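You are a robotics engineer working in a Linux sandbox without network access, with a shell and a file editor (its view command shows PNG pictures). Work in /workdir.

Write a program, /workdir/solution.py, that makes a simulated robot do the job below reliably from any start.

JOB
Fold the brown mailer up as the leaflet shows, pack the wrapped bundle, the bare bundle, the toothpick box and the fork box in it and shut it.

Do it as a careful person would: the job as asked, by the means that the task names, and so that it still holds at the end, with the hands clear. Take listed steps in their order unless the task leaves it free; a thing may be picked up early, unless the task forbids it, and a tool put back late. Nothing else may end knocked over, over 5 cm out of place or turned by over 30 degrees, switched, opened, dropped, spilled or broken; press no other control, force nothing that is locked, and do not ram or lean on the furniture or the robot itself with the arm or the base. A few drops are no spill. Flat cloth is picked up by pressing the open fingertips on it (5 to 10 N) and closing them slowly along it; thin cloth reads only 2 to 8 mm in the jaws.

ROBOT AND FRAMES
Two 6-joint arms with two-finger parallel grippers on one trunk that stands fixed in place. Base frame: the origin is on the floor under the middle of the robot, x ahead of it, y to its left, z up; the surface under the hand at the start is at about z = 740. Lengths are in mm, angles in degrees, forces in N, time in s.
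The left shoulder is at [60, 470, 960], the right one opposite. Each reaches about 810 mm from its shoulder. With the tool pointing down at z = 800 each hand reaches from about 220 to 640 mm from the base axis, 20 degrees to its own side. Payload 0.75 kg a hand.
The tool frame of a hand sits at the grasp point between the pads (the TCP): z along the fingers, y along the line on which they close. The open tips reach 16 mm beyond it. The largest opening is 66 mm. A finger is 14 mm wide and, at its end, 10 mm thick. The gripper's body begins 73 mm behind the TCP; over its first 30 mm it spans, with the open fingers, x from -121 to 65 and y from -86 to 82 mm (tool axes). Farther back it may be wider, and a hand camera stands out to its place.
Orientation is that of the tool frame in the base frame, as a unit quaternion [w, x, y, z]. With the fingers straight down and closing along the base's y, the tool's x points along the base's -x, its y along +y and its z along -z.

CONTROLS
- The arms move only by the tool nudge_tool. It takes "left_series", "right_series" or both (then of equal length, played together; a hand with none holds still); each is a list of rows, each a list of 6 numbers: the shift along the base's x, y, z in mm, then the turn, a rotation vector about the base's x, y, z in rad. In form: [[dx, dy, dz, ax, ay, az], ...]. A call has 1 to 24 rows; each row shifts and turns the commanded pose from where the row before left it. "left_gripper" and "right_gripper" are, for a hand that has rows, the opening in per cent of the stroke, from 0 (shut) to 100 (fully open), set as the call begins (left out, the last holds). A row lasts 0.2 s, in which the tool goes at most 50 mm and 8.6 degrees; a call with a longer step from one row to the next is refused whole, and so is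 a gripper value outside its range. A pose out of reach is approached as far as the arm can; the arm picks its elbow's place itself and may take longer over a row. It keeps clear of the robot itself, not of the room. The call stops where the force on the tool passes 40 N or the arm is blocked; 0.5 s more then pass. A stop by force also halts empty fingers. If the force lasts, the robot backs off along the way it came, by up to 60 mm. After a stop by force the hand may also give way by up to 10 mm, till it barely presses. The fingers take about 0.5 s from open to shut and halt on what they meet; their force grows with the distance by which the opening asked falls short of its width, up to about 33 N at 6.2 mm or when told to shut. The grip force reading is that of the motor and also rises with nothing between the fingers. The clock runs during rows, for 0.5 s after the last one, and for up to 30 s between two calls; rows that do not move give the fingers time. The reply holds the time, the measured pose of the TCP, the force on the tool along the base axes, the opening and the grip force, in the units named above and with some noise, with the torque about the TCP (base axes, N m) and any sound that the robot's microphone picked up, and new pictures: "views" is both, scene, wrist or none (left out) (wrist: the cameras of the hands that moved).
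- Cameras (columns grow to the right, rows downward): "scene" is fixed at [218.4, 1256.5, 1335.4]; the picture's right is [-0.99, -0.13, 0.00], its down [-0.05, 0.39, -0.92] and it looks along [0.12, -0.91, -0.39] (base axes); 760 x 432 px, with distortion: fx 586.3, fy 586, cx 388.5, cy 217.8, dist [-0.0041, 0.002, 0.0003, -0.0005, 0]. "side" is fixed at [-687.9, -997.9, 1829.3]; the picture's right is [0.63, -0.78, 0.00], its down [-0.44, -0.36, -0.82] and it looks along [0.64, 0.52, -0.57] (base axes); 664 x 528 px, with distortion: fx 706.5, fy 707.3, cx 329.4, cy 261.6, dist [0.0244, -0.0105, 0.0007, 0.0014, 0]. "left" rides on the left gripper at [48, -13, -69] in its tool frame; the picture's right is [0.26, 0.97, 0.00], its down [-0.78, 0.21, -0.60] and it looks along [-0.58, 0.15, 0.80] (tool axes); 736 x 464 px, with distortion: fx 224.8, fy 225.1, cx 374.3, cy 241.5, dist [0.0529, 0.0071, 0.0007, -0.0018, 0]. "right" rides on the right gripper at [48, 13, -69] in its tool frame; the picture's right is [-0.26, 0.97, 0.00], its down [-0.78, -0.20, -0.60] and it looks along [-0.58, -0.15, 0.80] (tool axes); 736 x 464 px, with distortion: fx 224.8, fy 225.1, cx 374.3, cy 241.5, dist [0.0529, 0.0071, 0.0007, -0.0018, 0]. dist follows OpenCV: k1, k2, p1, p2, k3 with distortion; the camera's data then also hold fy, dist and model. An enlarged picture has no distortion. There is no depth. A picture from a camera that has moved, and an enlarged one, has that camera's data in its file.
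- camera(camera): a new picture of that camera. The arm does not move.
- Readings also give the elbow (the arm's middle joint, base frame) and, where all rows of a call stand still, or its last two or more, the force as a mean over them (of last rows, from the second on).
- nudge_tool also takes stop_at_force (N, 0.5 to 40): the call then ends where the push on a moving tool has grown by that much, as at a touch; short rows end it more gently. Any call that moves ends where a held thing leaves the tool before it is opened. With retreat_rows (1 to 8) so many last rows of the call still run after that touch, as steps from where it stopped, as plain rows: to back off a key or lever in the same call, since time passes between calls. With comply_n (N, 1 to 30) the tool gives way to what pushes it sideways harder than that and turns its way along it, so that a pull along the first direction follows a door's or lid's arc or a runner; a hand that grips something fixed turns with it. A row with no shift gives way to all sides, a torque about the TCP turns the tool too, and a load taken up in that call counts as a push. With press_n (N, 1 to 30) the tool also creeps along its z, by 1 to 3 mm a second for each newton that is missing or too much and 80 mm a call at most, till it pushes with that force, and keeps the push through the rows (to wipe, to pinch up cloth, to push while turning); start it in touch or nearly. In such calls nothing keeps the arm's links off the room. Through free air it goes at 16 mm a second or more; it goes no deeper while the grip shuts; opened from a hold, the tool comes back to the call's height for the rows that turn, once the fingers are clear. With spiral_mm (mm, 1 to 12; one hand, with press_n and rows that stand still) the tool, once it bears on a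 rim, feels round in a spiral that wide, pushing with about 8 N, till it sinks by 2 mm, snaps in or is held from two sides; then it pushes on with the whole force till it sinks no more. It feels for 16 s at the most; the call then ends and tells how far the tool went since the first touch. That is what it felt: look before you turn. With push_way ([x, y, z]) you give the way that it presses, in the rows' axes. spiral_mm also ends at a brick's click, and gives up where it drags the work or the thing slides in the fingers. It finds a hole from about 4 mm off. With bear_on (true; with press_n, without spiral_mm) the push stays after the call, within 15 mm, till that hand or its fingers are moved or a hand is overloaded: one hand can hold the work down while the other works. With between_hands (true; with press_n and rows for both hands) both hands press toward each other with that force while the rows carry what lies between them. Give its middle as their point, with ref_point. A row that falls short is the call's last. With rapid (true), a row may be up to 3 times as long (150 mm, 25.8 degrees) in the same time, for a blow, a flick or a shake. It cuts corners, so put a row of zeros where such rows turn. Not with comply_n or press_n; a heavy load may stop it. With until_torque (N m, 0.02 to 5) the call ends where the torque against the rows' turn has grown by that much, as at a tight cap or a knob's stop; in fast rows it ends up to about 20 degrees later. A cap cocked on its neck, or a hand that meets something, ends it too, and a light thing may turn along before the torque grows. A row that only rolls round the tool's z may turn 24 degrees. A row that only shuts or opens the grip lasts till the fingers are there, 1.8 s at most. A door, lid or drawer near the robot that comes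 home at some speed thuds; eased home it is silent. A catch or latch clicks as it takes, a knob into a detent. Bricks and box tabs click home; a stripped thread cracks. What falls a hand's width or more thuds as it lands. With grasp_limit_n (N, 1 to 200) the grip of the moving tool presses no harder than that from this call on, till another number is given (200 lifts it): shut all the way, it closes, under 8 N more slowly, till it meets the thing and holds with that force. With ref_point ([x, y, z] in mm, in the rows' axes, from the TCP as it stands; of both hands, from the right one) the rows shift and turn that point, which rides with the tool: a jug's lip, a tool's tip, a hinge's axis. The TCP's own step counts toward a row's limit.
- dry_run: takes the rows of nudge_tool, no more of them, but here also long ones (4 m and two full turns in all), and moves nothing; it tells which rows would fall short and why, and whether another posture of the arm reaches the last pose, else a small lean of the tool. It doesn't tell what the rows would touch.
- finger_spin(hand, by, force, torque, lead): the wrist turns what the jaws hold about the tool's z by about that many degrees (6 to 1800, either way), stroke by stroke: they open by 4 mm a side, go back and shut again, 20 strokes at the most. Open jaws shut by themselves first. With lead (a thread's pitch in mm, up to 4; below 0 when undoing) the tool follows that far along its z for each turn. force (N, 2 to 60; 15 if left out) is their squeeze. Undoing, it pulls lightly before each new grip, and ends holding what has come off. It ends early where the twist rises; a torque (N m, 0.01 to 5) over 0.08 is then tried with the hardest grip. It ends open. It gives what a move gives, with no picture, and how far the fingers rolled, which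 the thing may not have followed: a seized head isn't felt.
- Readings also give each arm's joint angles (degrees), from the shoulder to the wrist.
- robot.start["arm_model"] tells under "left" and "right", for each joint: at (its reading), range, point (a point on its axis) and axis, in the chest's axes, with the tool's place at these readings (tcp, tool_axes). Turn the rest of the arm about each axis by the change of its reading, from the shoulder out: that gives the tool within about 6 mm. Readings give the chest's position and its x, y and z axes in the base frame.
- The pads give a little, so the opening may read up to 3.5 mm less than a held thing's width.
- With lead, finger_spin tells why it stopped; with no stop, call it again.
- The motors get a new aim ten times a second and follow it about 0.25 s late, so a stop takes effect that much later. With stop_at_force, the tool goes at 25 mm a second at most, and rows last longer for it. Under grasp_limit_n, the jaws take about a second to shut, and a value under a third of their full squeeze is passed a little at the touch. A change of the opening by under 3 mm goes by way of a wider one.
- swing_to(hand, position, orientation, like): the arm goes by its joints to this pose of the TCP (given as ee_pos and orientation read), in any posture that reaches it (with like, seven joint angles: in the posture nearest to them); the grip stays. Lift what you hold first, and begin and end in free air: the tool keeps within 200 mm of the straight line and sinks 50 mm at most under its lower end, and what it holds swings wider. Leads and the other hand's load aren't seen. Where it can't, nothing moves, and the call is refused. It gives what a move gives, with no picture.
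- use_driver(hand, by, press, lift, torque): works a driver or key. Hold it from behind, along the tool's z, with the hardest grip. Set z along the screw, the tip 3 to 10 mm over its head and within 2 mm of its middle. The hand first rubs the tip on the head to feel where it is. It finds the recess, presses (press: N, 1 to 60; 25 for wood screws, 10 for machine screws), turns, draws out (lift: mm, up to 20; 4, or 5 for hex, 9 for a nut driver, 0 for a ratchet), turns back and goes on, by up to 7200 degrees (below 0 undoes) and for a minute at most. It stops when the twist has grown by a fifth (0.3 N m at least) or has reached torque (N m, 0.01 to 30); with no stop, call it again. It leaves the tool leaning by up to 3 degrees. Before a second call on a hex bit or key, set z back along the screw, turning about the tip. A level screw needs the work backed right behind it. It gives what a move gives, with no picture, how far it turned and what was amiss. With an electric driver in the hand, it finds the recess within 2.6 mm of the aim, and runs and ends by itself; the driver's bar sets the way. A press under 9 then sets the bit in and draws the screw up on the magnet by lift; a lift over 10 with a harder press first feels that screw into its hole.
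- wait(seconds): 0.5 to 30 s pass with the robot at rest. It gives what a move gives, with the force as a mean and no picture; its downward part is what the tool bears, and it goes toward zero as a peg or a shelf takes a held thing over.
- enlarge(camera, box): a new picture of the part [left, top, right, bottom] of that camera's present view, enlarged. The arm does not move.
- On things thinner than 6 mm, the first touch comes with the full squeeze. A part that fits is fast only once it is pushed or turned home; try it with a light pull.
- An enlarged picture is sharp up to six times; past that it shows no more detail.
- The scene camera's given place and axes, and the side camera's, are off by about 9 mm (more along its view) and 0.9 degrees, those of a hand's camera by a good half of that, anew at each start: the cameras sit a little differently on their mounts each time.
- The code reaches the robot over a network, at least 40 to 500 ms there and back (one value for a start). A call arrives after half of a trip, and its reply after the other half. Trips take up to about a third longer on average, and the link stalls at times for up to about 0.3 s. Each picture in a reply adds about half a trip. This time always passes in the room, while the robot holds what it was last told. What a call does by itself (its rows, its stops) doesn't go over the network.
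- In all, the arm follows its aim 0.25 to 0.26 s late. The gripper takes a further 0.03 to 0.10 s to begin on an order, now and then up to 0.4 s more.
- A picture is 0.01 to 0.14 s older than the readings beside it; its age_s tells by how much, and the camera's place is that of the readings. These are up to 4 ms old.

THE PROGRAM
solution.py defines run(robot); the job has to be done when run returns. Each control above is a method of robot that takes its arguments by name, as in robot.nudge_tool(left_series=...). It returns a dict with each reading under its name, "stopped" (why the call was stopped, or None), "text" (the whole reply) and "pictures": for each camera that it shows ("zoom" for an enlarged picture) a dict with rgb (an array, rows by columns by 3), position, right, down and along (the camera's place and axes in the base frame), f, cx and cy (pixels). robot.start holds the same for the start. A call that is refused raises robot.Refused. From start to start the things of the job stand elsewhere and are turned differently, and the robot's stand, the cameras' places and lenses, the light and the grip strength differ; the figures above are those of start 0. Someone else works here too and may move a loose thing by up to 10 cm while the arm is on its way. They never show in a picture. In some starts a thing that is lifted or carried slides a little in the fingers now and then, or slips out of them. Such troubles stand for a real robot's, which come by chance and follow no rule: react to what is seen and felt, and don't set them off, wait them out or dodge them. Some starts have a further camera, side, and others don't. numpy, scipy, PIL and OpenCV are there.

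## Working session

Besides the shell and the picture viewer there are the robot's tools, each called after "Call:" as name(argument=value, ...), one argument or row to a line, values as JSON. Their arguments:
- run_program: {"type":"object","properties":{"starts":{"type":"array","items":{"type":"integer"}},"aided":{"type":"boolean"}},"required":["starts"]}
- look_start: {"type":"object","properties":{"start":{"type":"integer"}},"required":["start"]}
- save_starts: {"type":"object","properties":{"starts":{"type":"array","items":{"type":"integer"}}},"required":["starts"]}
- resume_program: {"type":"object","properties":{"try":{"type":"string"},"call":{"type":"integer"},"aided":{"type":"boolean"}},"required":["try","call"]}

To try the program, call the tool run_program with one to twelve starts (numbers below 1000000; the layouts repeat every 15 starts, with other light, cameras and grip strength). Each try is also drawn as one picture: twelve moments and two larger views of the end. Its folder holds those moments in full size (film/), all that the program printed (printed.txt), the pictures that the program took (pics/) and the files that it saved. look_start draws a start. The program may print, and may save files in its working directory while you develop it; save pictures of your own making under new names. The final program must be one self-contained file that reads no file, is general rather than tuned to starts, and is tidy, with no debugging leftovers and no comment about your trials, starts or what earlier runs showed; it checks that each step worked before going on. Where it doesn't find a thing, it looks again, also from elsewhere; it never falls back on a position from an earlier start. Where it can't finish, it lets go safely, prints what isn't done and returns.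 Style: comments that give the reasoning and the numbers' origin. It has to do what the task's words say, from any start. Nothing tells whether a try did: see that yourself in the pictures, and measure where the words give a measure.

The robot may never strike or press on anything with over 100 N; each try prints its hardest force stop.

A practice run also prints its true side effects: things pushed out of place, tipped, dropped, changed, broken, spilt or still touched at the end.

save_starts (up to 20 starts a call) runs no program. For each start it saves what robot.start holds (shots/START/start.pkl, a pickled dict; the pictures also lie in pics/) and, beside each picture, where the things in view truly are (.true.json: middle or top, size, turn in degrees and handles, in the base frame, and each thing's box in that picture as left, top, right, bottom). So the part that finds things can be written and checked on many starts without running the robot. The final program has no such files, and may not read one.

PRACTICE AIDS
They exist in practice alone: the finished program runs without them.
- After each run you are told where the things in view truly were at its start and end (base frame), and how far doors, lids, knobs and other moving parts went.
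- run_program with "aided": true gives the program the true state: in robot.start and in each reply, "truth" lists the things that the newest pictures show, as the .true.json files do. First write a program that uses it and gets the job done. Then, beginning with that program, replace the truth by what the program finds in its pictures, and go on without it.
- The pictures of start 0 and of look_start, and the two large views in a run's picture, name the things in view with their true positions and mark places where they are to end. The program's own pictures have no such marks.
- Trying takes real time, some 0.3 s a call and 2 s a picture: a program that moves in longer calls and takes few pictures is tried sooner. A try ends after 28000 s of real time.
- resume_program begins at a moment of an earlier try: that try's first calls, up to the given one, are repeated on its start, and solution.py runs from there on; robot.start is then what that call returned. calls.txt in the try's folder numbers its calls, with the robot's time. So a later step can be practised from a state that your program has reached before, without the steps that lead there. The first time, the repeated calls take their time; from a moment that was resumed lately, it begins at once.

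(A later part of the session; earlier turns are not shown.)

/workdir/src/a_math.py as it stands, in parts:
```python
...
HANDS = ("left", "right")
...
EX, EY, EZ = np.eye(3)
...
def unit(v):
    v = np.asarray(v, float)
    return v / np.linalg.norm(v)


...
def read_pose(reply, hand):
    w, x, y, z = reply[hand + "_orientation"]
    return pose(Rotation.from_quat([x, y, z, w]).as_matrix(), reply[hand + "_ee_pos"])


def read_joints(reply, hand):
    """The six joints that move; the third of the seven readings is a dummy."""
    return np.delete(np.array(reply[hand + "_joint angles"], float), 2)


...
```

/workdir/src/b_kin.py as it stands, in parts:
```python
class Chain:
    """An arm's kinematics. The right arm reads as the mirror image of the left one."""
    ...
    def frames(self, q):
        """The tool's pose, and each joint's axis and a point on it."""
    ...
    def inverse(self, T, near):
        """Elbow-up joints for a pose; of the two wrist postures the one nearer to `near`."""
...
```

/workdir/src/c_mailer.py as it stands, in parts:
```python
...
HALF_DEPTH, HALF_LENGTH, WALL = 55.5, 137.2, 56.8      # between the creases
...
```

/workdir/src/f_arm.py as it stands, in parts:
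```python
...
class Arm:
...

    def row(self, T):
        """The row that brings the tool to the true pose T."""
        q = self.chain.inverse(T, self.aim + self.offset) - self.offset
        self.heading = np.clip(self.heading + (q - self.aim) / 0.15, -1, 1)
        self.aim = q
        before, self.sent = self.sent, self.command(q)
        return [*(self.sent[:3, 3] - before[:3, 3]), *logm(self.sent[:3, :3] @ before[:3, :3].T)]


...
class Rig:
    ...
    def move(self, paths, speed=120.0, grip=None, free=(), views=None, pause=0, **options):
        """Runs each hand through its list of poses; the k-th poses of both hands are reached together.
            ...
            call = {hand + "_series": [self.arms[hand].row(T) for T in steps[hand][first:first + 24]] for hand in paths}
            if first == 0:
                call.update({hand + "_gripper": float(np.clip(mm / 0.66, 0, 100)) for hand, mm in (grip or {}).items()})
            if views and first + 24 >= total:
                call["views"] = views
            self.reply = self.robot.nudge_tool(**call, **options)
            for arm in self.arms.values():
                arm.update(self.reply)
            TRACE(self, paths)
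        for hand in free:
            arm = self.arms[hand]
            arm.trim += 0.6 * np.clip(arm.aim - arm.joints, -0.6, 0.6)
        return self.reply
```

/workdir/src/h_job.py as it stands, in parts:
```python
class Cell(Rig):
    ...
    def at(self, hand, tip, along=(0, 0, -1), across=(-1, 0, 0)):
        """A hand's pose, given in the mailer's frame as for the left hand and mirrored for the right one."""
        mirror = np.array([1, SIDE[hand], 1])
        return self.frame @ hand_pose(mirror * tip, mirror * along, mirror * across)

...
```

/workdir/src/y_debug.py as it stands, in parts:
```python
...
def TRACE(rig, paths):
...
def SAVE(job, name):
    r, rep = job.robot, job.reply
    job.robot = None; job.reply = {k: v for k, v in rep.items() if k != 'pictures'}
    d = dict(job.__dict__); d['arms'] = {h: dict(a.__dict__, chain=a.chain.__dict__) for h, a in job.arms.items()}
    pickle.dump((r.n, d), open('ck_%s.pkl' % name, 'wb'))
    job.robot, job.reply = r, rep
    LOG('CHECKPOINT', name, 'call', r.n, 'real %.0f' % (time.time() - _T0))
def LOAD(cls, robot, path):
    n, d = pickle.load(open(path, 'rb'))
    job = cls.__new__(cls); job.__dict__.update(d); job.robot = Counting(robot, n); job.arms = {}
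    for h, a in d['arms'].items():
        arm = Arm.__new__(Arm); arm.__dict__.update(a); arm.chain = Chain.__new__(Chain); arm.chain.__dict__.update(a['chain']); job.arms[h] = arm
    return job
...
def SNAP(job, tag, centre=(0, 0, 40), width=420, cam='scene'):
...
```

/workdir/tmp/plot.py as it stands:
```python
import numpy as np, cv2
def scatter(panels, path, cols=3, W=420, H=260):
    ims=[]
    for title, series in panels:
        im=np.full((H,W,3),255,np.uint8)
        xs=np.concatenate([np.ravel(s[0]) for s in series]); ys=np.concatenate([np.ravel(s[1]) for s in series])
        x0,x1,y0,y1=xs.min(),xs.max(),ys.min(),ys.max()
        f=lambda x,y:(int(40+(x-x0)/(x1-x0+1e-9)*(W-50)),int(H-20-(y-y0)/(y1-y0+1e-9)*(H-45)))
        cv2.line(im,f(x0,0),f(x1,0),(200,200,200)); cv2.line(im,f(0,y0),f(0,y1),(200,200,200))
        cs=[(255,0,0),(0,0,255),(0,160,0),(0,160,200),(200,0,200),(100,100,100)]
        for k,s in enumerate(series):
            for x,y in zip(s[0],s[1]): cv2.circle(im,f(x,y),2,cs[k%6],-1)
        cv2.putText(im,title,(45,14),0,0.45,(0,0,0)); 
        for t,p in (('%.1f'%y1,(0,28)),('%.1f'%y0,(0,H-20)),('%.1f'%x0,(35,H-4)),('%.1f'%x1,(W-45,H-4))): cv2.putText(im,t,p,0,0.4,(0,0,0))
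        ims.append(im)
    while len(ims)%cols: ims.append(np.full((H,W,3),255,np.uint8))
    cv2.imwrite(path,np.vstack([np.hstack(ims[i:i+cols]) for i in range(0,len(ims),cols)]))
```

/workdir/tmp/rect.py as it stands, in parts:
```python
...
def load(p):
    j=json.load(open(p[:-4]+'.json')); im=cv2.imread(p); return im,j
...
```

```bash
cd /workdir; cat src/g_calib.py src/h_job.py src/y_debug.py exp/e03.py build.sh tmp/util.py tmp/snaps.py
```

```text
# ---------------------------------------------------------------------------
# Calibration: the flat blank is a target of known shape for the hand cameras
# ---------------------------------------------------------------------------
OFFSET_SD = np.array([1.0, 1.5, 1.5, 2.5, 2.5, 2.5])      # degrees; together the task's 2 to 6
STILL = spread(0, 0)


def sight_blank(view):
    """A camera's pose in the flat blank's frame and the information on it, or None if the blank is not clear."""
    frame, agreement = find_blank(view)
    if agreement < 0.5:
        return None
    fit = Fit([view], frame, {}, STILL, {}, [spread(20, 4)], (20, 14, 10, 6, 4, 3, 3))
    if fit.matched.sum() < 60 or fit.share < 0.6:
        return None
    return inv(frame) @ view.pose, fit.evidence[-6:, -6:]


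def calibrate(arms, sightings, mounts, frames):
    """Sets the arms' joint offsets and camera mounts; returns the blank's frames.

    A sighting is (hand, joint readings, number of the blank's frame, camera pose in it, information).
    """
    # The joints' play lets a camera lie about 0.7 mm and 0.12 degrees off any rigid model.
    play = np.diag(spread(0.7, 0.12) ** 2)
    roots = [np.linalg.cholesky(np.linalg.inv(np.linalg.inv(s[4] + 1e-4 * np.linalg.inv(play)) + play)).T for s in sightings]

    def unpack(x):
        hands = {hand: (x[12 * k:][:6], mounts[hand][0] @ twist(x[12 * k + 6:])) for k, hand in enumerate(HANDS)}
        return hands, [frame @ twist([*x[24 + 3 * k:][:2], 0, 0, 0, x[26 + 3 * k]]) for k, frame in enumerate(frames)]

    def misses(x):
        hands, placed = unpack(x)
        out = [root @ untwist(inv(placed[k] @ seen) @ arms[hand].chain.forward(q + hands[hand][0]) @ hands[hand][1])
               for root, (hand, q, k, seen, _) in zip(roots, sightings)]
        for k, hand in enumerate(HANDS):
            out += [x[12 * k:][:6] / OFFSET_SD, np.linalg.cholesky(mounts[hand][1]).T @ x[12 * k + 6:][:6]]
        return np.concatenate(out)
    result = least_squares(misses, np.zeros(24 + 3 * len(frames)), loss="soft_l1", f_scale=2.0, x_scale="jac")
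    hands, placed = unpack(result.x)
    for hand in HANDS:
        arms[hand].offset, arms[hand].mount = hands[hand]
    return placed, np.linalg.norm(result.fun[:6 * len(sightings)].reshape(-1, 6), axis=1)


class Cell(Rig):
    """The arms together with what is known of the cameras and the mailer."""

    def __init__(self, robot):
        super().__init__(robot)
        self.frame = None                # the mailer's pose
        self.angles = {name: 0.0 for name in HINGES}
        self.scene = None                # the scene camera's true pose

    def at(self, hand, tip, along=(0, 0, -1), across=(-1, 0, 0)):
        """A hand's pose, given in the mailer's frame as for the left hand and mirrored for the right one."""
        mirror = np.array([1, SIDE[hand], 1])
        return self.frame @ hand_pose(mirror * tip, mirror * along, mirror * across)

    def hand_view(self, hand, picture):
        view = View(picture)
        view.pose = self.arms[hand].pose @ self.arms[hand].mount
        return view

    def survey(self):
        """Finds the blank and calibrates both arms and the scene camera on it."""
        start = self.robot.start
        self.frame = find_blank(View(start["pictures"]["left"]))[0]
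        stations = (((-30, 170, 190), (0, 0, -1), (-1, 0.6, 0)), ((-70, 140, 120), (0.35, -0.2, -1), (-1, 0.1, 0)),
                    ((10, 200, 120), (0, -0.5, -1), (-0.2, 1, 0)), ((-70, 200, 90), (0.1, -0.4, -1), (-0.8, 0.8, 0)),
                    ((-40, 130, 110), (-0.1, 0, -1), (-1, -0.3, 0)))
        sightings, views = [], {hand: [] for hand in HANDS}
        for station in stations:
            reply = self.move({hand: self.at(hand, *station) for hand in HANDS}, free=HANDS, views="wrist", pause=1)
            for hand in HANDS:
                view = self.hand_view(hand, reply["pictures"][hand])
                views[hand].append(view)
                seen = sight_blank(view)
                if seen:
                    sightings.append((hand, self.arms[hand].joints, 0, *seen))
        mounts = {hand: fit_mount(views[hand], self.arms[hand].given_mount) for hand in HANDS}
        (self.frame,), misses = calibrate(self.arms, sightings, mounts, [self.frame])
        view = View(self.robot.camera(camera="scene")["pictures"]["scene"])
        self.scene = self.frame @ sight_blank(view)[0]
        self.scene_K = view.K
        LOG("survey", len(sightings), misses, self.frame[:2, 3], yaw_of(self.frame), *[self.arms[h].offset for h in HANDS])


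import pickle
_LOG = []
_T0 = time.time()
def LOG(*a):
    _LOG.append(' '.join(np.array2string(np.asarray(x), precision=1, suppress_small=True, max_line_width=300) if isinstance(x, np.ndarray) else ('%.2f' % x if isinstance(x, float) else str(x)) for x in a))
    open('log.txt', 'w').write('\n'.join(_LOG) + '\n')
_CALLS = [0]
def TRACE(rig, paths):
    r = rig.reply
    o = ['  t=%.1f' % r['time_s']]
    for h in paths:
        a = rig.arms[h]
        F = getattr(rig, 'frame', np.eye(4))
        o += [h[0].upper(), apply(inv(F), tip_of(a.pose)), 'err', (tip_of(a.pose) - tip_of(a.goal)) @ F[:3, :3], 'F', np.round(a.force).astype(int), 'op', '%.1f' % a.opening]
    if r['stopped']: o += ['STOPPED', r['stopped']]
    extra = [l for l in r['text'].split('\n') if not l.startswith(('time_s', 'left', 'right', 'chest')) and l.strip()]
    LOG(*o, *[e[:150] for e in extra if 'picture' not in e and 'camera' not in e])
def ANG(r):
    return ' '.join('%s=%d' % (t['name'][13:].replace('left ', 'L').replace('right ', 'R').replace(' wall', '').replace(' ', '_'), t['now']) for t in r.get('truth', []) if 'now' in t and abs(t['now']) > 0.5) + ' | ' + ' '.join('%s yaw %s tilt %s' % (t['centre'], t['yaw'], t['tilt']) for t in r.get('truth', []) if t['name'] == 'brown mailer')
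class Counting:
    def __init__(self, robot, n=0):
        self._r, self.n, self.start, self.Refused = robot, n, robot.start, robot.Refused
    def __getattr__(self, name):
        f = getattr(self._r, name)
        def g(**k):
            self.n += 1
            return f(**k)
        return g
def SAVE(job, name):
    r, rep = job.robot, job.reply
    job.robot = None; job.reply = {k: v for k, v in rep.items() if k != 'pictures'}
    d = dict(job.__dict__); d['arms'] = {h: dict(a.__dict__, chain=a.chain.__dict__) for h, a in job.arms.items()}
    pickle.dump((r.n, d), open('ck_%s.pkl' % name, 'wb'))
    job.robot, job.reply = r, rep
    LOG('CHECKPOINT', name, 'call', r.n, 'real %.0f' % (time.time() - _T0))
def LOAD(cls, robot, path):
    n, d = pickle.load(open(path, 'rb'))
    job = cls.__new__(cls); job.__dict__.update(d); job.robot = Counting(robot, n); job.arms = {}
    for h, a in d['arms'].items():
        arm = Arm.__new__(Arm); arm.__dict__.update(a); arm.chain = Chain.__new__(Chain); arm.chain.__dict__.update(a['chain']); job.arms[h] = arm
    return job
_SN = [0]
def SNAP(job, tag, centre=(0, 0, 40), width=420, cam='scene'):
    c = apply(inv(job.scene), apply(job.frame, centre)); uv = c[:2] / c[2] * job.scene_K[0, 0] + job.scene_K[:2, 2]; w = width / c[2] * job.scene_K[0, 0]
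    x0 = np.clip(uv[0] - w / 2, 0, 760 - w); y0 = np.clip(uv[1] - w * 0.284, 0, 432 - w * .568)
    r = job.robot.enlarge(camera='scene', box=[int(x0), int(y0), int(x0 + w), int(y0 + w * 0.568)])
    im = np.ascontiguousarray(r['pictures']['zoom']['rgb'][..., ::-1]).copy(); _SN[0] += 1
    cv2.putText(im, '%d %s' % (_SN[0], tag), (5, 24), 0, 0.8, (0, 0, 255), 2); cv2.imwrite('snap_%02d.jpg' % _SN[0], im)
    LOG('SNAP', _SN[0], tag, ANG(r))
    return r


def run(robot):
    j=Cell(Counting(robot)); j.survey(); SAVE(j,'survey')
    lean=lambda d:(0,-np.sin(np.radians(d)),-np.cos(np.radians(d)))
    hold=lambda z:j.at('left',(0,30,z),(0.1,-0.25,-1),(-1,0,0))
    P=lambda y,z,d=25:j.at('right',(0,y,z),lean(d),(-1,0,0))
    j.move({'left':hold(25),'right':P(268,25)},grip={'left':0,'right':0},free=HANDS)
    j.move({'left':hold(8),'right':P(268,5)},speed=40,free=HANDS)
    j.move({'left':hold(-5),'right':P(268,-3)},speed=30)
    SNAP(j,'down',(0,-250,10),170)
    j.move({'right':P(251,-3)},speed=20)
    SNAP(j,'butt',(0,-250,10),170)
    def arc(a,r): return P(HALF_LENGTH+r*np.cos(np.radians(a)),1.5+r*np.sin(np.radians(a)))
    j.move({'right':[arc(a,112) for a in (2,4,6,8)]},speed=20)
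    SNAP(j,'8',(0,-250,10),170)
    j.move({'right':[arc(a,r) for a,r in ((12,108),(16,104),(20,100))]},speed=30)
    SNAP(j,'20',(0,-200,30),300)
    j.move({'right':[arc(a,r) for a,r in ((20,80),(22,50),(35,45),(45,45))]},speed=40)
    SNAP(j,'45',(0,-170,40),350)
    j.move({'right':P(200,20)},speed=40)
    SNAP(j,'back',(0,-170,40),350)
    j.move({'right':[arc(a,45) for a in (45,60,75,90)]},speed=40)
    SNAP(j,'90',(0,-170,40),350)
    j.move({'right':P(200,40)},speed=40)
    SNAP(j,'back',(0,-170,40),350)
    robot.wait(seconds=20)
    SNAP(j,'wait',(0,-170,40),350)
#!/bin/sh
# usage: build.sh exp/eNN.py
cd /workdir; cat src/[a-y]_*.py "$@" > solution.py; python3 -m py_compile solution.py
import json, glob, pickle, sys
sys.path.insert(0,'/workdir/tmp')
for _f in sorted(glob.glob('/workdir/src/[a-y]_*.py')): exec(compile(open(_f).read(),_f,'exec'))
np.set_printoptions(precision=2,suppress=True,linewidth=200)
def loadpic(p):
    j=json.load(open(p[:-4]+'.json')); j['rgb']=cv2.imread(p)[...,::-1]; return j
def true_frame(things):
    T={t['name']:t for t in things}
    c=np.array(T['brown mailer']['centre'][:2]); yaw=np.radians(T['brown mailer']['yaw']+90)
    F={'left inner wall':(0,201),'right inner wall':(0,-201),'left outer wall':(0,137.2),'right outer wall':(0,-137.2),'left wall top':(0,194.4),'right wall top':(0,-194.4),'front wall':(-55.5,0),'back wall':(55.5,0),'left front ear':(-84.7,133.8),'right front ear':(-84.7,-133.8),'left back ear':(84.7,133.8),'right back ear':(84.7,-133.8)}
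    A=[(0,0)];B=[c]
    for n,p in F.items():
        if 'brown mailer '+n in T: A.append(p);B.append(T['brown mailer '+n]['pivot'][:2])
    A=np.array(A,float);B=np.array(B,float); a=A-A.mean(0); b=B-B.mean(0)
    yaw=np.arctan2((a[:,0]*b[:,1]-a[:,1]*b[:,0]).sum(),(a*b).sum()); R=rot(EZ,np.degrees(yaw))
    return pose(R,np.append(B.mean(0)-R[:2,:2]@A.mean(0),740))
def draw(view,frame,angles,im=None,col=(0,255,0),scale=1):
    if im is None: im=cv2.resize(np.ascontiguousarray(view.rgb[...,::-1]),None,fx=scale,fy=scale,interpolation=cv2.INTER_CUBIC)
    P=panel_poses(frame,angles)
    for n in NAMES:
        c=np.array(PANELS[n][3],float); pts=np.concatenate([np.linspace(a,b,12) for a,b in zip(c,np.roll(c,-1,0))])
        W=apply(P[n],np.c_[pts,np.zeros(len(pts))]); uv,d=view.project(W)
        k,t=cast(P,view.pose[:3,3],W-view.pose[:3,3]); vis=(t>0.985)&(d>5)
        uv=(uv+0.5)*scale-0.5
        for i in range(len(uv)-1):
            if vis[i] and vis[i+1] and np.abs(uv[i:i+2]).max()<5000: cv2.line(im,tuple(np.round(uv[i]*8).astype(int)),tuple(np.round(uv[i+1]*8).astype(int)),col,1,cv2.LINE_AA,3)
    return im
def tile(ims,cols,path,w=None):
    w=w or ims[0].shape[1]; h=int(ims[0].shape[0]*w/ims[0].shape[1])
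    def fit(m):
        k=min(w/m.shape[1],h/m.shape[0]); m=cv2.resize(m,(int(m.shape[1]*k),int(m.shape[0]*k)),interpolation=cv2.INTER_AREA); o=np.zeros((h,w,3),np.uint8); o[:m.shape[0],:m.shape[1]]=m; return o
    ims=[fit(m) for m in ims]
    while len(ims)%cols: ims.append(np.zeros_like(ims[0]))
    cv2.imwrite(path,np.vstack([np.hstack(ims[i:i+cols]) for i in range(0,len(ims),cols)]))
import sys,glob,cv2,numpy as np
d=sorted(glob.glob('/workdir/runs/%s*'%sys.argv[1]))[-1]; fs=sorted(glob.glob(d+'/snap_*.jpg'))
cols=int(sys.argv[3]) if len(sys.argv)>3 else 3
if len(sys.argv)>2 and sys.argv[2]!='all': fs=[d+'/snap_%02d.jpg'%int(i) for i in sys.argv[2].split(',')]
w=min(760,1500//cols); h=int(w*.571)
ims=[cv2.resize(cv2.imread(f),(w,h),interpolation=cv2.INTER_AREA) for f in fs]
while len(ims)%cols: ims.append(np.zeros_like(ims[0]))
cv2.imwrite('/workdir/tmp/p.png',np.vstack([np.hstack(ims[i:i+cols]) for i in range(0,len(ims),cols)]))
```

View /workdir/start0/pics/000_scene.png

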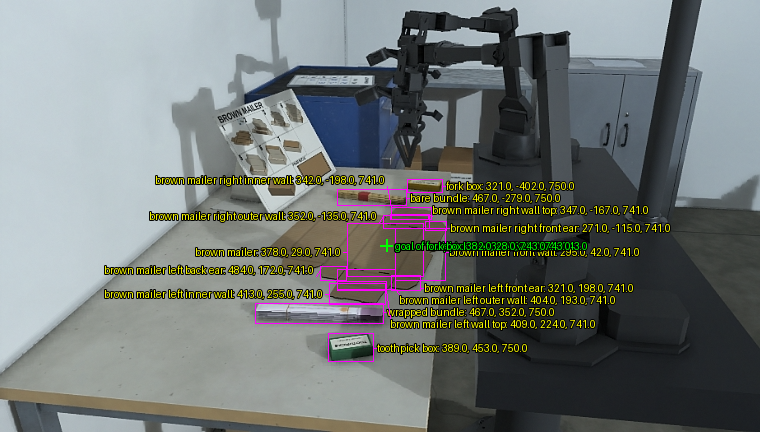

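View /workdir/start0/pics/000_side.png

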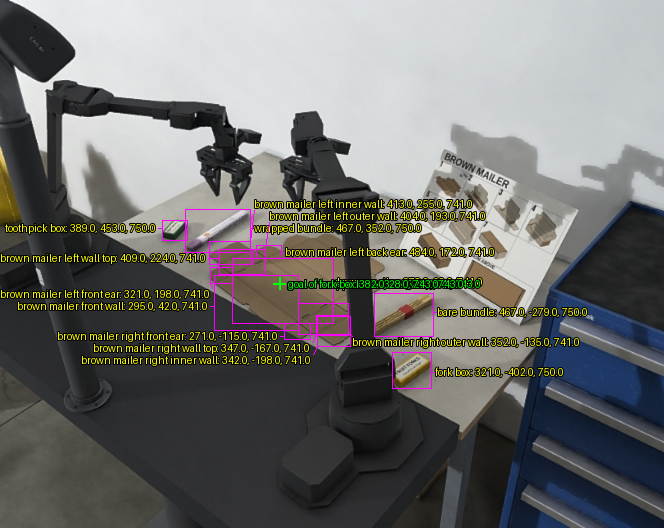

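```bash
cd /workdir; cat runs/007_start4/log.txt; ls runs/007_start4 runs/007_start4/pics; cat runs/007_start4/calls.txt | cut -c1-250
```

```text
  t=2.9 L [-30.2 169.8 187.9] err [-0.2 -0.2 -2.1] F [ 1 -1  5] op 65.7 R [ -30.3 -170.9  186. ] err [-0.3 -0.9 -4. ] F [-1 -1  4] op 66.1
  t=6.1 L [-70.5 139.9 118.4] err [-0.5 -0.1 -1.6] F [ 9 -7 -3] op 65.7 R [ -70.8 -139.6  119.5] err [-0.8  0.4 -0.5] F [1 1 5] op 66.1
  t=10.9 L [ 11.5 200.2 120.2] err [1.5 0.2 0.2] F [-12   2   0] op 65.7 R [   9.7 -199.7  119.8] err [-0.3  0.3 -0.2] F [-10  -7   2] op 66.1
  t=14.0 L [-69.2 199.2  90.5] err [ 0.8 -0.8  0.5] F [10 -4 -4] op 65.7 R [ -69.3 -200.8   89.1] err [ 0.7 -0.8 -0.9] F [ 8  9 -5] op 66.1
  t=18.4 L [-41.3 131.1 110.5] err [-1.3  1.1  0.5] F [-9  8  0] op 65.7 R [ -40.8 -128.8  111.4] err [-0.8  1.2  1.4] F [-10 -13   0] op 66.1
survey 9 [1.6 1.8 1.2 1.1 1.9 1.9 1.8 1.  0.6] [382.   58.2] -9.45 [-1.2  0.3 -0.5  2.1  0.5 -1.3] [-2.  -0.4  0.6  4.6 -0.2 -3.7]
CHECKPOINT survey call 6 real 25
  t=23.2 L [ 0.5 30.2 24.6] err [ 0.5  0.2 -0.4] F [-8  8  4] op 0.2 R [   0.8 -266.4   25.1] err [0.8 1.6 0.1] F [1 1 4] op 0.0
  t=24.5 L [ 1.2 29.4  9.3] err [ 1.2 -0.6  1.3] F [-4  5  5] op 0.2 R [  -1.1 -270.6    3.2] err [-1.1 -2.6 -1.8] F [-7 -5  8] op 0.0
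  t=26.3 L [ 2.6 27.7  3.6] err [ 2.6 -2.3  8.6] F [-3  4  4] op 0.2 R [   1.  -266.2    5.3] err [1.  1.8 8.3] F [0 0 1] op 0.0 STOPPED stopped in row 3 (right hand): the force on the tool passed its limit at 42 N (the readings are from after the stop); the commanded pose is now the measured one stops so far: 1, the hardest at 42 N stopped in row 3 (right hand): the force on the tool passed its limit at 42 N (the readings are from after the stop); the commanded pose is now the me
SNAP 1 down  | [380.0, 56.0, 741.0] yaw -99.0 tilt 0
  t=28.1 R [  -1.4 -251.5    7.3] err [-1.4 -0.5 10.3] F [-7 -7  5] op 0.0 stops so far: 1, the hardest at 42 N
SNAP 2 butt  | [380.0, 56.0, 741.0] yaw -99.0 tilt 0
  t=30.2 R [  -1.9 -247.6   27.2] err [-1.9  0.5 10.1] F [-1  0 -8] op 0.0 stops so far: 1, the hardest at 42 N
SNAP 3 8  | [380.0, 56.0, 741.0] yaw -99.0 tilt 0
  t=32.2 R [  -1.7 -230.4   46.4] err [-1.7  0.8 10.7] F [ 1 -1 -9] op 0.0 stops so far: 1, the hardest at 42 N
SNAP 4 20  | [380.0, 56.0, 741.0] yaw -99.0 tilt 0
  t=35.1 R [  -1.9 -168.6   43.9] err [-1.9  0.5 10.6] F [-1 -1 -8] op 0.0 stops so far: 1, the hardest at 42 N
SNAP 5 45  | [380.0, 56.0, 741.0] yaw -99.0 tilt 0
  t=37.0 R [  -0.5 -198.4   30.9] err [-0.5  1.6 10.9] F [ 8  8 -7] op 0.0 stops so far: 1, the hardest at 42 N
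SNAP 6 back  | [380.0, 56.0, 741.0] yaw -99.0 tilt 0
  t=40.0 R [  -1.7 -137.6   57.6] err [-1.7 -0.4 11.1] F [-8 -9  3] op 0.0 stops so far: 1, the hardest at 42 N
SNAP 7 90  | [380.0, 56.0, 741.0] yaw -99.0 tilt 0
  t=42.5 R [  -0.7 -199.    51.3] err [-0.7  1.  11.3] F [ 8  8 -7] op 0.0 stops so far: 1, the hardest at 42 N
SNAP 8 back  | [380.0, 56.0, 741.0] yaw -99.0 tilt 0
SNAP 9 wait  | [380.0, 56.0, 741.0] yaw -99.0 tilt 0
runs/007_start4:
calls.txt
ck_survey.pkl
film
film.png
log.txt
pics
printed.txt
snap_01.jpg
snap_02.jpg
snap_03.jpg
snap_04.jpg
snap_05.jpg
snap_06.jpg
snap_07.jpg
snap_08.jpg
snap_09.jpg
solution.py

runs/007_start4/pics:
000_left.json
000_left.png
000_right.json
000_right.png
000_scene.json
000_scene.png
000_side.json
000_side.png
001_left.json
001_left.png
001_right.json
001_right.png
002_left.json
002_left.png
002_right.json
002_right.png
004_left.json
004_left.png
004_right.json
004_right.png
005_left.json
005_left.png
005_right.json
005_right.png
007_left.json
007_left.png
007_right.json
007_right.png
008_scene.json
008_scene.png
013_zoom.json
013_zoom.png
015_zoom.json
015_zoom.png
017_zoom.json
017_zoom.png
020_zoom.json
020_zoom.png
022_zoom.json
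022_zoom.png
024_zoom.json
024_zoom.png
027_zoom.json
027_zoom.png
029_zoom.json
029_zoom.png
032_zoom.json
032_zoom.png
1 2.9 s nudge_tool
2 6.1 s nudge_tool
3 10.9 s nudge_tool
4 14.0 s nudge_tool
5 18.4 s nudge_tool
6 20.5 s camera
7 23.2 s nudge_tool
8 24.5 s nudge_tool
9 26.3 s nudge_tool
10 26.4 s enlarge
11 28.1 s nudge_tool
12 28.2 s enlarge
13 30.2 s nudge_tool
14 30.3 s enlarge
15 32.2 s nudge_tool
16 32.4 s enlarge
17 35.1 s nudge_tool
18 35.2 s enlarge
19 37.0 s nudge_tool
20 37.1 s enlarge
21 40.0 s nudge_tool
22 40.2 s enlarge
23 42.5 s nudge_tool
24 42.6 s enlarge
25 63.3 s wait
26 63.5 s enlarge
```

```bash
cd /workdir; python3 - <<'E'
import re
s=open('src/f_arm.py').read()
s=s.replace('''    def row(self, T):''','''    def rebase(self, reply):
        """After a stop the robot takes the measured pose as the commanded one."""
        self.aim, self.sent = self.joints.copy(), read_pose(reply, self.name)

    def row(self, T):''')
s=s.replace('''            TRACE(self, paths)
''','''            TRACE(self, paths)
            if self.reply["stopped"]:
                for hand in paths:
                    self.arms[hand].rebase(self.reply)
                return self.reply
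''')
open('src/f_arm.py','w').write(s)
s=open('src/y_debug.py').read()
s=s.replace('''    if r['stopped']: o += ['STOPPED', r['stopped']]
''','''    if r['stopped']: o += ['STOPPED', r['stopped'][:230]]
''').replace('''if 'picture' not in e and 'camera' not in e]''','''if 'picture' not in e and 'camera' not in e and not e.startswith('stop')]''').replace("o = ['  t=%.1f' % r['time_s']]","o = ['  #%d t=%.1f' % (rig.robot.n, r['time_s'])]")
open('src/y_debug.py','w').write(s)
E
cat > exp/e04.py <<'E'


def run(robot):
    j=LOAD(Cell,robot,'/workdir/runs/007_start4/ck_survey.pkl')
    lean=lambda d:(0,-np.sin(np.radians(d)),-np.cos(np.radians(d)))
    hold=lambda z:j.at('left',(0,30,z),(0.1,-0.25,-1),(-1,0,0))
    P=lambda y,z,d=25:j.at('right',(0,y,z),lean(d),(-1,0,0))
    j.move({'left':hold(25),'right':P(268,25)},grip={'left':0,'right':0},free=HANDS)
    j.move({'left':hold(10),'right':P(268,10)},speed=40,free=HANDS)
    j.move({'left':hold(-5)},speed=20)
    for z in (7,5,3,2,1,0,-1,-2,-3,-5):
        j.move({'right':P(268,z)},speed=10)
    SNAP(j,'down',(0,-250,10),130)
    j.move({'right':P(268,-2)},speed=10)
    j.move({'right':P(251,-2)},speed=20)
    SNAP(j,'butt',(0,-250,10),130)
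    def arc(a,r): return P(HALF_LENGTH+r*np.cos(np.radians(a)),1.5+r*np.sin(np.radians(a)))
    j.move({'right':[arc(a,112) for a in (2,4,6,8)]},speed=20)
    SNAP(j,'8',(0,-250,10),130)
    j.move({'right':[arc(a,r) for a,r in ((12,108),(16,104),(20,100))]},speed=30)
    SNAP(j,'20',(0,-200,30),300)
    SAVE(j,'a')
E
./build.sh exp/e04.py
```

```text
(no output)
```

Call:
resume_program(
  try="007_start4",
  call=6,
  aided=true,
)

```text
start 4: the program ran to its end; ended at 43 s after 21 calls; force stops 2, the hardest at 41 N; side effects: sample box is still touched; picture: runs/008_start4/film.png
truly, at the start (base frame, mm): brown mailer middle [379.0, 57.0, 741.0], turned -99.0 degrees; wrapped bundle middle [453.0, 365.0, 750.0], turned -85.0 degrees; brown mailer inside top [383.0, 56.0, 743.0], turned -99.0 degrees; bare bundle middle [526.0, -305.0, 750.0], turned -96.0 degrees; toothpick box middle [355.0, 471.0, 750.0], turned -35.0 degrees; fork box middle [414.0, -402.0, 750.0], turned -6.0 degrees; brown mailer right wall top middle [347.0, -138.0, 741.0], turned to 0.0 degrees (shut 90.0, open 0.0); brown mailer right inner wall middle [342.0, -169.0, 741.0], turned to 0.0 degrees (shut 90.0, open 0.0); brown mailer right outer wall middle [352.0, -107.0, 741.0], turned to 0.0 degrees (shut 90.0, open 0.0); brown mailer left front ear middle [323.0, 226.0, 741.0], turned to -0.0 degrees (shut 90.0, open 0.0); brown mailer left outer wall middle [406.0, 221.0, 741.0], turned to 0.0 degrees (shut 90.0, open 0.0); brown mailer right front ear middle [272.0, -86.0, 741.0], turned to -0.0 degrees (shut 90.0, open 0.0); brown mailer left wall top middle [411.0, 252.0, 741.0], turned to 0.0 degrees (shut 90.0, open 0.0); brown mailer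 left inner wall middle [416.0, 283.0, 741.0], turned to 0.0 degrees (shut 90.0, open 0.0); brown mailer right back ear middle [435.0, -113.0, 741.0], turned to 0.0 degrees (shut 90.0, open 0.0); brown mailer left back ear middle [486.0, 200.0, 741.0], turned to 0.0 degrees (shut 90.0, open 0.0)
truly, at the end (base frame, mm): brown mailer middle [381.0, 54.0, 741.0], turned -99.0 degrees; wrapped bundle middle [453.0, 365.0, 750.0], turned -85.0 degrees; brown mailer inside top [385.0, 54.0, 743.0], turned -99.0 degrees; bare bundle middle [526.0, -305.0, 750.0], turned -96.0 degrees; toothpick box middle [355.0, 471.0, 750.0], turned -35.0 degrees; fork box middle [414.0, -402.0, 750.0], turned -6.0 degrees; brown mailer right inner wall middle [344.0, -172.0, 742.0], turned to -0.0 degrees (shut 90.0, open 0.0); brown mailer right wall top middle [349.0, -141.0, 742.0], turned to -0.0 degrees (shut 90.0, open 0.0); brown mailer right outer wall middle [355.0, -110.0, 742.0], turned to 0.0 degrees (shut 90.0, open 0.0); brown mailer back wall middle [464.0, 41.0, 742.0], turned to 0.0 degrees (shut 90.0, open 0.0); brown mailer front wall middle [298.0, 68.0, 742.0], turned to 0.0 degrees (shut 90.0, open 0.0); brown mailer right back ear middle [437.0, -115.0, 742.0], turned to 0.0 degrees (shut 90.0, open 0.0); brown mailer right front ear middle [274.0, -89.0, 742.0], turned to -0.0 degrees (shut 90.0, open 0.0); brown mailer left outer wall middle [408.0, 218.0, 742.0], turned to 0.0 degrees (shut 90.0, open 0.0); brown mailer left back ear middle [488.0, 197.0, 742.0], turned to 0.0 degrees (shut 90.0, open 0.0); brown mailer left front ear middle [325.0, 224.0, 742.0], turned to 0.0 degrees (shut 90.0, open 0.0)
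truly, parts that move: brown mailer right wall top turns from 90 (shut) to 0 (open) degrees: 0 at the start, 0 to 0 on the way, -0 at the end; brown mailer right inner wall turns from 90 (shut) to 0 (open) degrees: 0 at the start, 0 to 0 on the way, -0 at the end; brown mailer right outer wall turns from 90 (shut) to 0 (open) degrees: 0 at the start, 0 to 0 on the way, 0 at the end; brown mailer left front ear turns from 90 (shut) to 0 (open) degrees: -0 at the start, -0 to -0 on the way, 0 at the end; brown mailer left outer wall turns from 90 (shut) to 0 (open) degrees: 0 at the start, 0 to 0 on the way, 0 at the end; brown mailer right front ear turns from 90 (shut) to 0 (open) degrees: -0 at the start, -0 to -0 on the way, -0 at the end; brown mailer left wall top turns from 90 (shut) to 0 (open) degrees: 0 at the start, 0 to 0 on the way, 0 at the end; brown mailer left inner wall turns from 90 (shut) to 0 (open) degrees: 0 at the start, 0 to 0 on the way, 0 at the end
```

```bash
cd /workdir; cat runs/008_start4/log.txt; python3 tmp/snaps.py 008 all 2
```

```text
  #7 t=22.7 L [ 0.1 30.7 25.5] err [0.1 0.7 0.5] F [-7  9  4] op 0.0 R [   1.  -266.5   26. ] err [1.  1.5 1. ] F [1 0 4] op 0.0
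  #8 t=23.8 L [ 1.7 28.9 11.2] err [ 1.7 -1.1  1.2] F [-2  3  4] op 0.0 R [   0.6 -268.8   10. ] err [ 0.6 -0.8 -0. ] F [1 0 5] op 0.0
  #9 t=25.2 L [ 2.1 27.6  3.7] err [ 2.1 -2.4  8.7] F [-8 10 14] op 0.0
  #10 t=26.3 R [  -0.9 -268.2    5.8] err [-0.9 -0.2 -1.2] F [-3 -2  5] op 0.0
  #11 t=27.1 R [  -1.2 -268.8    3.7] err [-1.2 -0.8 -1.3] F [-4 -2  6] op 0.0
  #12 t=28.0 R [  -0.8 -268.4    3.2] err [-0.8 -0.4  0.2] F [-6 -5 12] op 0.0
  #13 t=28.8 R [  -0.7 -268.5    2.8] err [-0.7 -0.5  0.8] F [-8 -8 17] op 0.0
  #14 t=29.6 R [  -0.7 -268.5    2.8] err [-0.7 -0.5  1.8] F [-12 -10  20] op 0.0
  #15 t=30.6 R [  -0.6 -268.5    2.7] err [-0.6 -0.5  2.7] F [-14 -12  24] op 0.0
  #16 t=31.5 R [  -0.6 -268.5    2.7] err [-0.6 -0.5  3.7] F [-15 -14  25] op 0.0
  #17 t=32.3 R [  -0.4 -268.5    2.7] err [-0.4 -0.5  4.7] F [-17 -16  29] op 0.0
  #18 t=33.3 R [   0.9 -265.6    5.8] err [0.9 2.4 8.8] F [1 1 0] op 0.0 STOPPED stopped in row 1 (right hand): the force on the tool passed its limit at 41 N (the readings are from after the stop); the commanded pose is now the measured one
  #19 t=35.2 R [   4.3 -264.9    3.6] err [4.3 3.1 8.6] F [-2 -2 12] op 0.0
SNAP 1 down  | [381.0, 54.0, 741.0] yaw -99.0 tilt 0
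  #21 t=36.4 R [   3.6 -266.     3.8] err [3.6 2.  5.8] F [ 6  5 -8] op 0.0
  #22 t=38.2 R [   2.7 -258.7    4.3] err [ 2.7 -7.7  6.3] F [3 6 0] op 1.3 STOPPED stopped in row 5 (right hand): the force on the tool passed its limit at 40 N (the readings are from after the stop); the commanded pose is now the measured one
SNAP 2 butt  | [381.0, 54.0, 741.0] yaw -99.0 tilt 0
  #24 t=40.3 R [   0.5 -247.3   23.6] err [0.5 0.8 6.6] F [ 0 -1 -8] op 1.5
SNAP 3 8  | [381.0, 54.0, 741.0] yaw -99.0 tilt 0
  #26 t=42.4 R [   1.1 -231.2   42.3] err [1.1 0.  6.6] F [-1  0 -7] op 1.5
SNAP 4 20  | [381.0, 54.0, 741.0] yaw -99.0 tilt 0
CHECKPOINT a call 27 real 38
```

View /workdir/tmp/p.png

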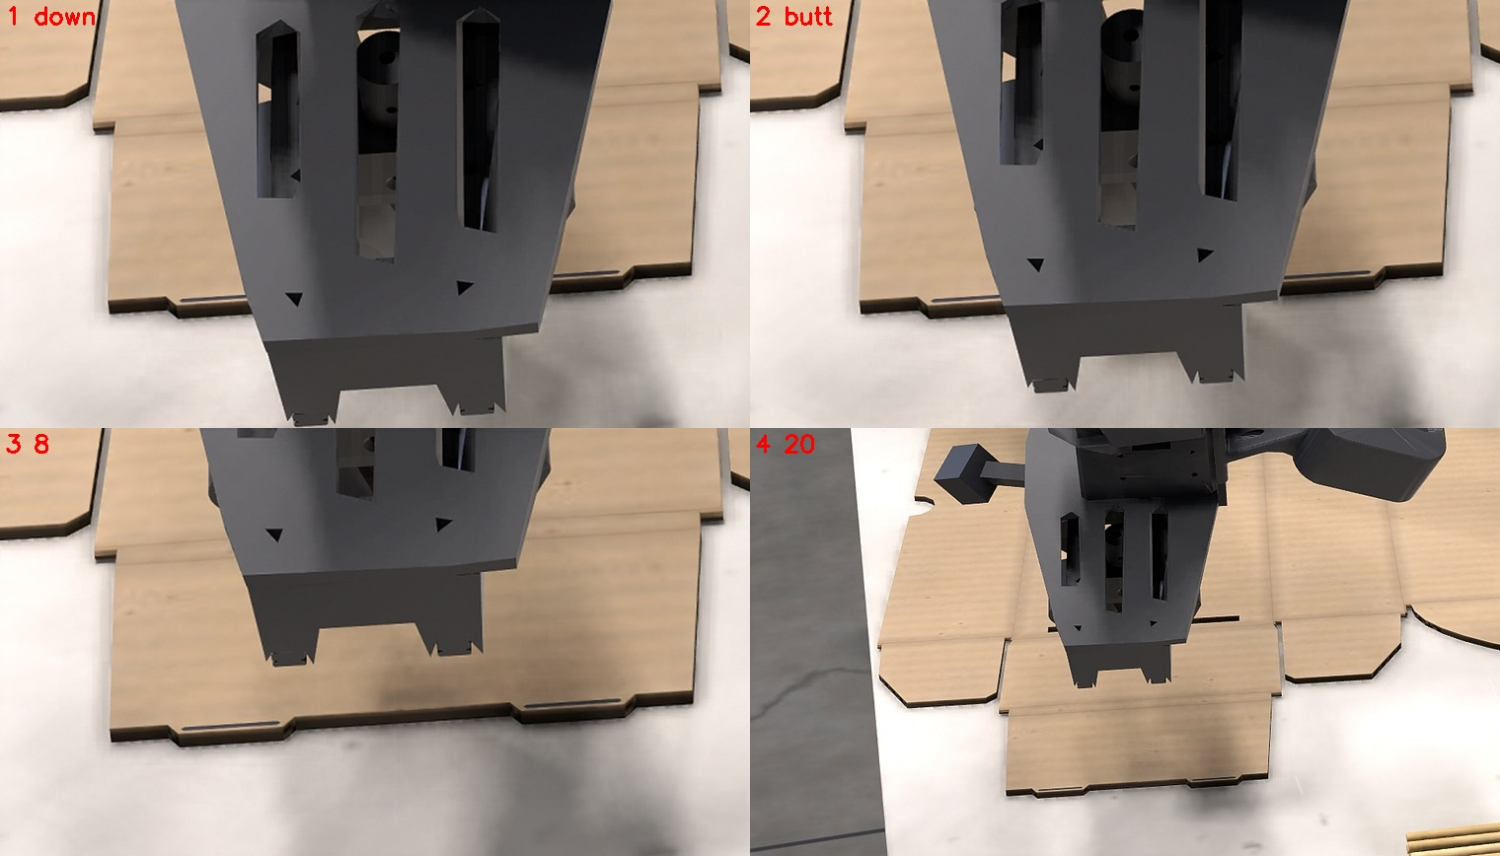

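```bash
cd /workdir; ls runs/00[2-6]*/ | grep -v -E "^(film|pics|calls|printed|solution)" | tr '\n' ' '; echo; cat exp/e02.py | head -50; for f in tmp/t7.py tmp/t8.py; do echo "## $f"; head -30 $f; done
```

```text
runs/002_start8/:  runs/003_start8/:  runs/004_start8/:  runs/005_start2/: log.pkl  runs/005_start5/: log.pkl  runs/005_start8/: log.pkl  runs/006_start8/: log.txt out.pkl 


def run(robot):
    rig=Rig(robot); R=rig.arms['right']; L=rig.arms['left']
    sc=View(robot.start['pictures']['scene']); out=[]
    def zoom(p,w):
        uv,_=sc.project(np.array(p)); b=[uv[0]-w/2,uv[1]-w*0.284,uv[0]+w/2,uv[1]+w*0.284]
        r=robot.enlarge(camera='scene',box=[int(x) for x in b]); out.append((r['pictures']['zoom'],R.pose,R.opening))
    tip=np.array([400,-170,900.]); d=unit((tip-sc.pose[:3,3])*[1,1,0]); view=unit(tip-sc.pose[:3,3]); down=sc.pose[:3,1]
    down=unit(-EZ-view*(view@-EZ))
    for ac,g in ((-d,66),(-d,0),(np.cross(EZ,d),66),(np.cross(EZ,d),0)):
        rig.move({'right':hand_pose(tip,down,ac)},grip={'right':g},free=['right'],pause=3)
        rig.move({'right':R.goal},free=['right'])
        zoom(tip+[0,0,45],200)
        zoom(tip+[0,0,15],110)
        if ac@d<-0.5:
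            r=robot.enlarge(camera='right',box=[250,130,500,290]); out.append((r['pictures']['zoom'],R.pose,R.opening))
    pickle.dump(out,open('out.pkl','wb'))
    rng=np.random.default_rng(0)
    for k in range(14):
        rig.move({h:hand_pose([rng.uniform(300,430),SIDE[h]*rng.uniform(120,200),rng.uniform(800,860)],[rng.normal()*.2,rng.normal()*.2,-1],np.array([-1,SIDE[h]*.6,0])) for h in HANDS},free=HANDS)
        rig.move({h:pose(p=rng.normal(size=3)*4)@rig.arms[h].goal for h in HANDS},free=HANDS,speed=40)
    LOG(R.trim*10,L.trim*10)
## tmp/t7.py
exec(open('tmp/util.py').read())
from scipy.optimize import least_squares
cams=pickle.load(open('tmp/cams.pkl','rb'))
def grav(c,q):
    T,ax,pt=c.frames(q)
    el,wr=pt[2],pt[3]
    coms=[(0.8,0.69*el+0.31*c.shoulder,1),(0.32,el+0.35*(wr-el),2),(0.41,el+0.85*(wr-el),3),(0.12,wr+T[:3,2]*45,4),(0.6,apply(T,[-10,0,-90]),5)]
    G=np.zeros(6)
    for m,p,last in coms:
        t=np.einsum('ij,ij->i',np.cross((p-pt)/1000,[0,0,-9.81*m]),ax); G[:last+1]+=t[:last+1]
    return G
if __name__=='__main__':
 for mode in ('off+mount','+sag','+sag+play','+sag+play+base','+sag+play+gain'):
  print(mode)
  for st in (8,2,5):
    s,log=pickle.load(open(f'runs/005_start{st}/log.pkl','rb'))
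    for h in HANDS:
        c=Chain(s,h); L=[l for l in cams[st,h] if l[3]>60 and l[5]<0.4]
        D=[]
        for k,Tc,H,a,b,rms,M in L:
            p,r=log[k]; q=c.inverse(read_pose(r,h),read_joints(r,h))
            qs=[c.inverse(T,q) for T in p[h][-2:]]
            D.append((q,np.sign(qs[1]-qs[0]),grav(c,q),Tc,np.linalg.cholesky(H).T,M))
        use=np.r_[np.ones(12),np.ones(6)*('sag' in mode),np.ones(6)*('play' in mode),np.ones(6)*('base' in mode),np.ones(6)*('gain' in mode)]
        sig=np.r_[[3]*6,[3]*3,[0.5]*3,[1]*6,[1]*6,[3]*3,[0.5]*3,[0.05]*6]
        qm=np.mean([d[0] for d in D],0)
        def errs(x):
            x=x*use; o=[]
            for q,sg,G,Tc,Lh,M in D:
                T=pose(expm(np.radians(x[27:30])),x[24:27])@c.forward(q+x[:6]+x[12:18]*G+x[18:24]*sg+x[30:36]*(q-qm))@M@pose(expm(np.radians(x[9:12])),x[6:9])
## tmp/t8.py
__name__='x'
exec(open('tmp/t7.py').read())
from plot import scatter
data=[]
def jac(c,q):
    T,ax,pt=c.frames(q); return np.radians(np.c_[np.cross(ax,T[:3,3]-pt),ax@T[:3,:3]].T)   # position in base, turn in tool axes
for st in (8,2,5):
    s,log=pickle.load(open(f'runs/005_start{st}/log.pkl','rb'))
    for h in HANDS:
        c=Chain(s,h); q0=read_joints(s,h)
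        Q=np.array([c.inverse(read_pose(r,h),read_joints(r,h)) for p,r in log]); D=np.diff(np.vstack([q0,Q]),axis=0)
        QC=[];V=[];JI=[]
        for (p,r),q in zip(log,Q):
            qs=[c.inverse(T,q) for T in p[h][-2:]]; V.append(qs[1]-qs[0]); QC.append(qs[1])
            JI.append(np.linalg.solve(jac(c,qs[1]),jac(c,q0)))
        V=np.array(V); good=(np.abs(D)>0.5)&(np.sign(D)==np.sign(V))&(np.abs(Q[:,4:5])>25)
        data.append((np.array(QC)-Q,np.array(JI),V,np.array([grav(c,q) for q in Q]),good))
def model(x,k):
    E,JI,V,G,good=data[k]; off=x[24+6*k:30+6*k]
    return E+JI@off, -x[:6]*G+np.sign(V)*(x[6:12]+x[12:18]*np.abs(G))+x[18:24]*V
def res(x): return np.concatenate([((lambda a:a[0]-a[1])(model(x,k))*data[k][4]).ravel() for k in range(6)]+[x[:24]*np.r_[[1,.05,.05,1,1,1]*1,[0.05]*6,[1,.05,.05,3,3,3],[0.05]*6]])
o=least_squares(res,np.zeros(60),loss='soft_l1',f_scale=0.2); x=o.x
print('a',np.round(x[:6],3).tolist(),'\nc',np.round(x[6:12],3).tolist(),'\nb',np.round(x[12:18],3).tolist(),'\nv',x[18:24],'\noff',x[24:].reshape(-1,6))
R=o.fun[:-24].reshape(-1,6); print(np.sqrt((R**2).sum(0)/(R!=0).sum(0)))
for k in range(6):
    lag,pr=model(x,k); g=data[k][4]; V=data[k][2]
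    print(k,[(round(np.mean((lag-pr)[g[:,j]&(V[:,j]>0),j]),2).item(),round(np.mean((lag-pr)[g[:,j]&(V[:,j]<0),j]),2).item()) for j in range(6)])
scatter([('j%d lag vs G'%j,[(data[k][3][data[k][4][:,j],j],model(x,k)[0][data[k][4][:,j],j]) for k in range(6)]) for j in (1,2,4)]+[('j%d lag vs V'%j,[(data[k][2][data[k][4][:,j],j],model(x,k)[0][data[k][4][:,j],j]) for k in range(6)]) for j in (0,2,4)],'tmp/p.png')
```

```bash
cd /workdir; cat > tmp/t11.py <<'E'
exec(open('tmp/util.py').read())
from plot import scatter
def jac(c,q):
    T,ax,pt=c.frames(q); return np.radians(np.c_[np.cross(ax,T[:3,3]-pt),ax@T[:3,:3]].T)
def basis(c,q):
    T,ax,pt=c.frames(q); el,wr=pt[2],pt[3]
    # first moments: along upper arm, normal to it, along forearm, along tool z, tool x
    u=unit(el-pt[0]); n=np.cross(ax[1],u); f=unit(wr-el)
    B=np.zeros((6,5))
    for k,(v,last) in enumerate(((u,2),(n,2),(f,4),(T[:3,2],6),(T[:3,0],6))):
        B[:last,k]=(np.cross(v,-EZ)*ax).sum(1)[:last]
    return B
def jt(c,q,r,h):
    T,ax,pt=c.frames(q); F=np.array(r[h+'_ft_force']); M=np.array(r[h+'_torque'])
    return (np.cross(T[:3,3]-pt,F)/1000*ax).sum(1)+ax@M
data=[]
for st in (8,2,5):
    s,log=pickle.load(open(f'runs/005_start{st}/log.pkl','rb'))
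    for h in HANDS:
        c=Chain(s,h); q0=read_joints(s,h)
        Q=np.array([c.inverse(read_pose(r,h),read_joints(r,h)) for p,r in log])
        QC=np.array([c.inverse(p[h][-1],q) for (p,r),q in zip(log,Q)])
        JI=np.array([np.linalg.solve(jac(c,qc),jac(c,q0)) for qc in QC])
        data.append((QC-Q,JI,np.array([basis(c,q) for q in Q]),np.array([jt(c,q,r,h) for (p,r),q in zip(log,Q)]),np.abs(Q[:,4:5])>25,jt(c,q0,s,h),basis(c,q0)))
def model(x,k):
    E,JI,B,tau,good,_,_=data[k]; off=x[11+6*k:17+6*k]
    return E+JI@off, -x[:6]*(B@x[6:11]+tau)
def res(x): return np.concatenate([((lambda a:a[0]-a[1])(model(x,k))*data[k][4]).ravel() for k in range(6)])
o=least_squares(res,np.r_[np.ones(6)*.3,np.ones(5),np.zeros(36)],loss='soft_l1',f_scale=0.1); x=o.x
print('C',np.round(x[:6],3),'\nG',x[6:11],'\noff',x[11:].reshape(-1,6))
R=o.fun.reshape(-1,6); print(np.sqrt((R**2).sum(0)/(R!=0).sum(0)),np.median(np.abs(R),0))
print([ -x[:6]*(d[6]@x[6:11]+d[5]) for d in data])
scatter([('j%d'%j,[(data[k][3][:,j],(model(x,k)[0]+x[:6]*(data[k][2]@x[6:11]))[:,j]) for k in range(6)]) for j in range(6)],'tmp/p.png')
E
python3 tmp/t11.py
```

```text
C [ 0.2   0.05  0.15  0.18 -0.13  1.15] 
G [-32.96  29.97   2.18   1.46  -0.32] 
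off [[-0.02 -0.87 -0.38  0.06  0.19  0.11]
 [-0.01 -1.13 -0.2  -0.05  0.13  0.02]
 [-0.16 -0.44 -0.69  0.19  0.18 -0.05]
 [-0.05 -0.96  0.01  0.15 -0.31 -0.09]
 [-0.09 -0.69 -0.4   0.13  0.05 -0.19]
 [-0.   -1.01  0.06  0.   -0.16 -0.05]]
[0.2  0.92 0.28 0.28 0.35 0.35] [0.15 0.65 0.17 0.19 0.24 0.23]
[array([ 0.01, -0.99, -0.44, -0.04,  0.05, -0.02]), array([-0.07, -0.64, -0.38, -0.07,  0.03, -0.01]), array([ 0.02, -0.81, -0.42, -0.04,  0.03, -0.02]), array([ 0.02, -0.6 , -0.38, -0.04,  0.03,  0.02]), array([ 0.05, -0.6 , -0.37, -0.01,  0.03,  0.04]), array([ 0.04, -0.65, -0.35, -0.04,  0.03,  0.03])]
```

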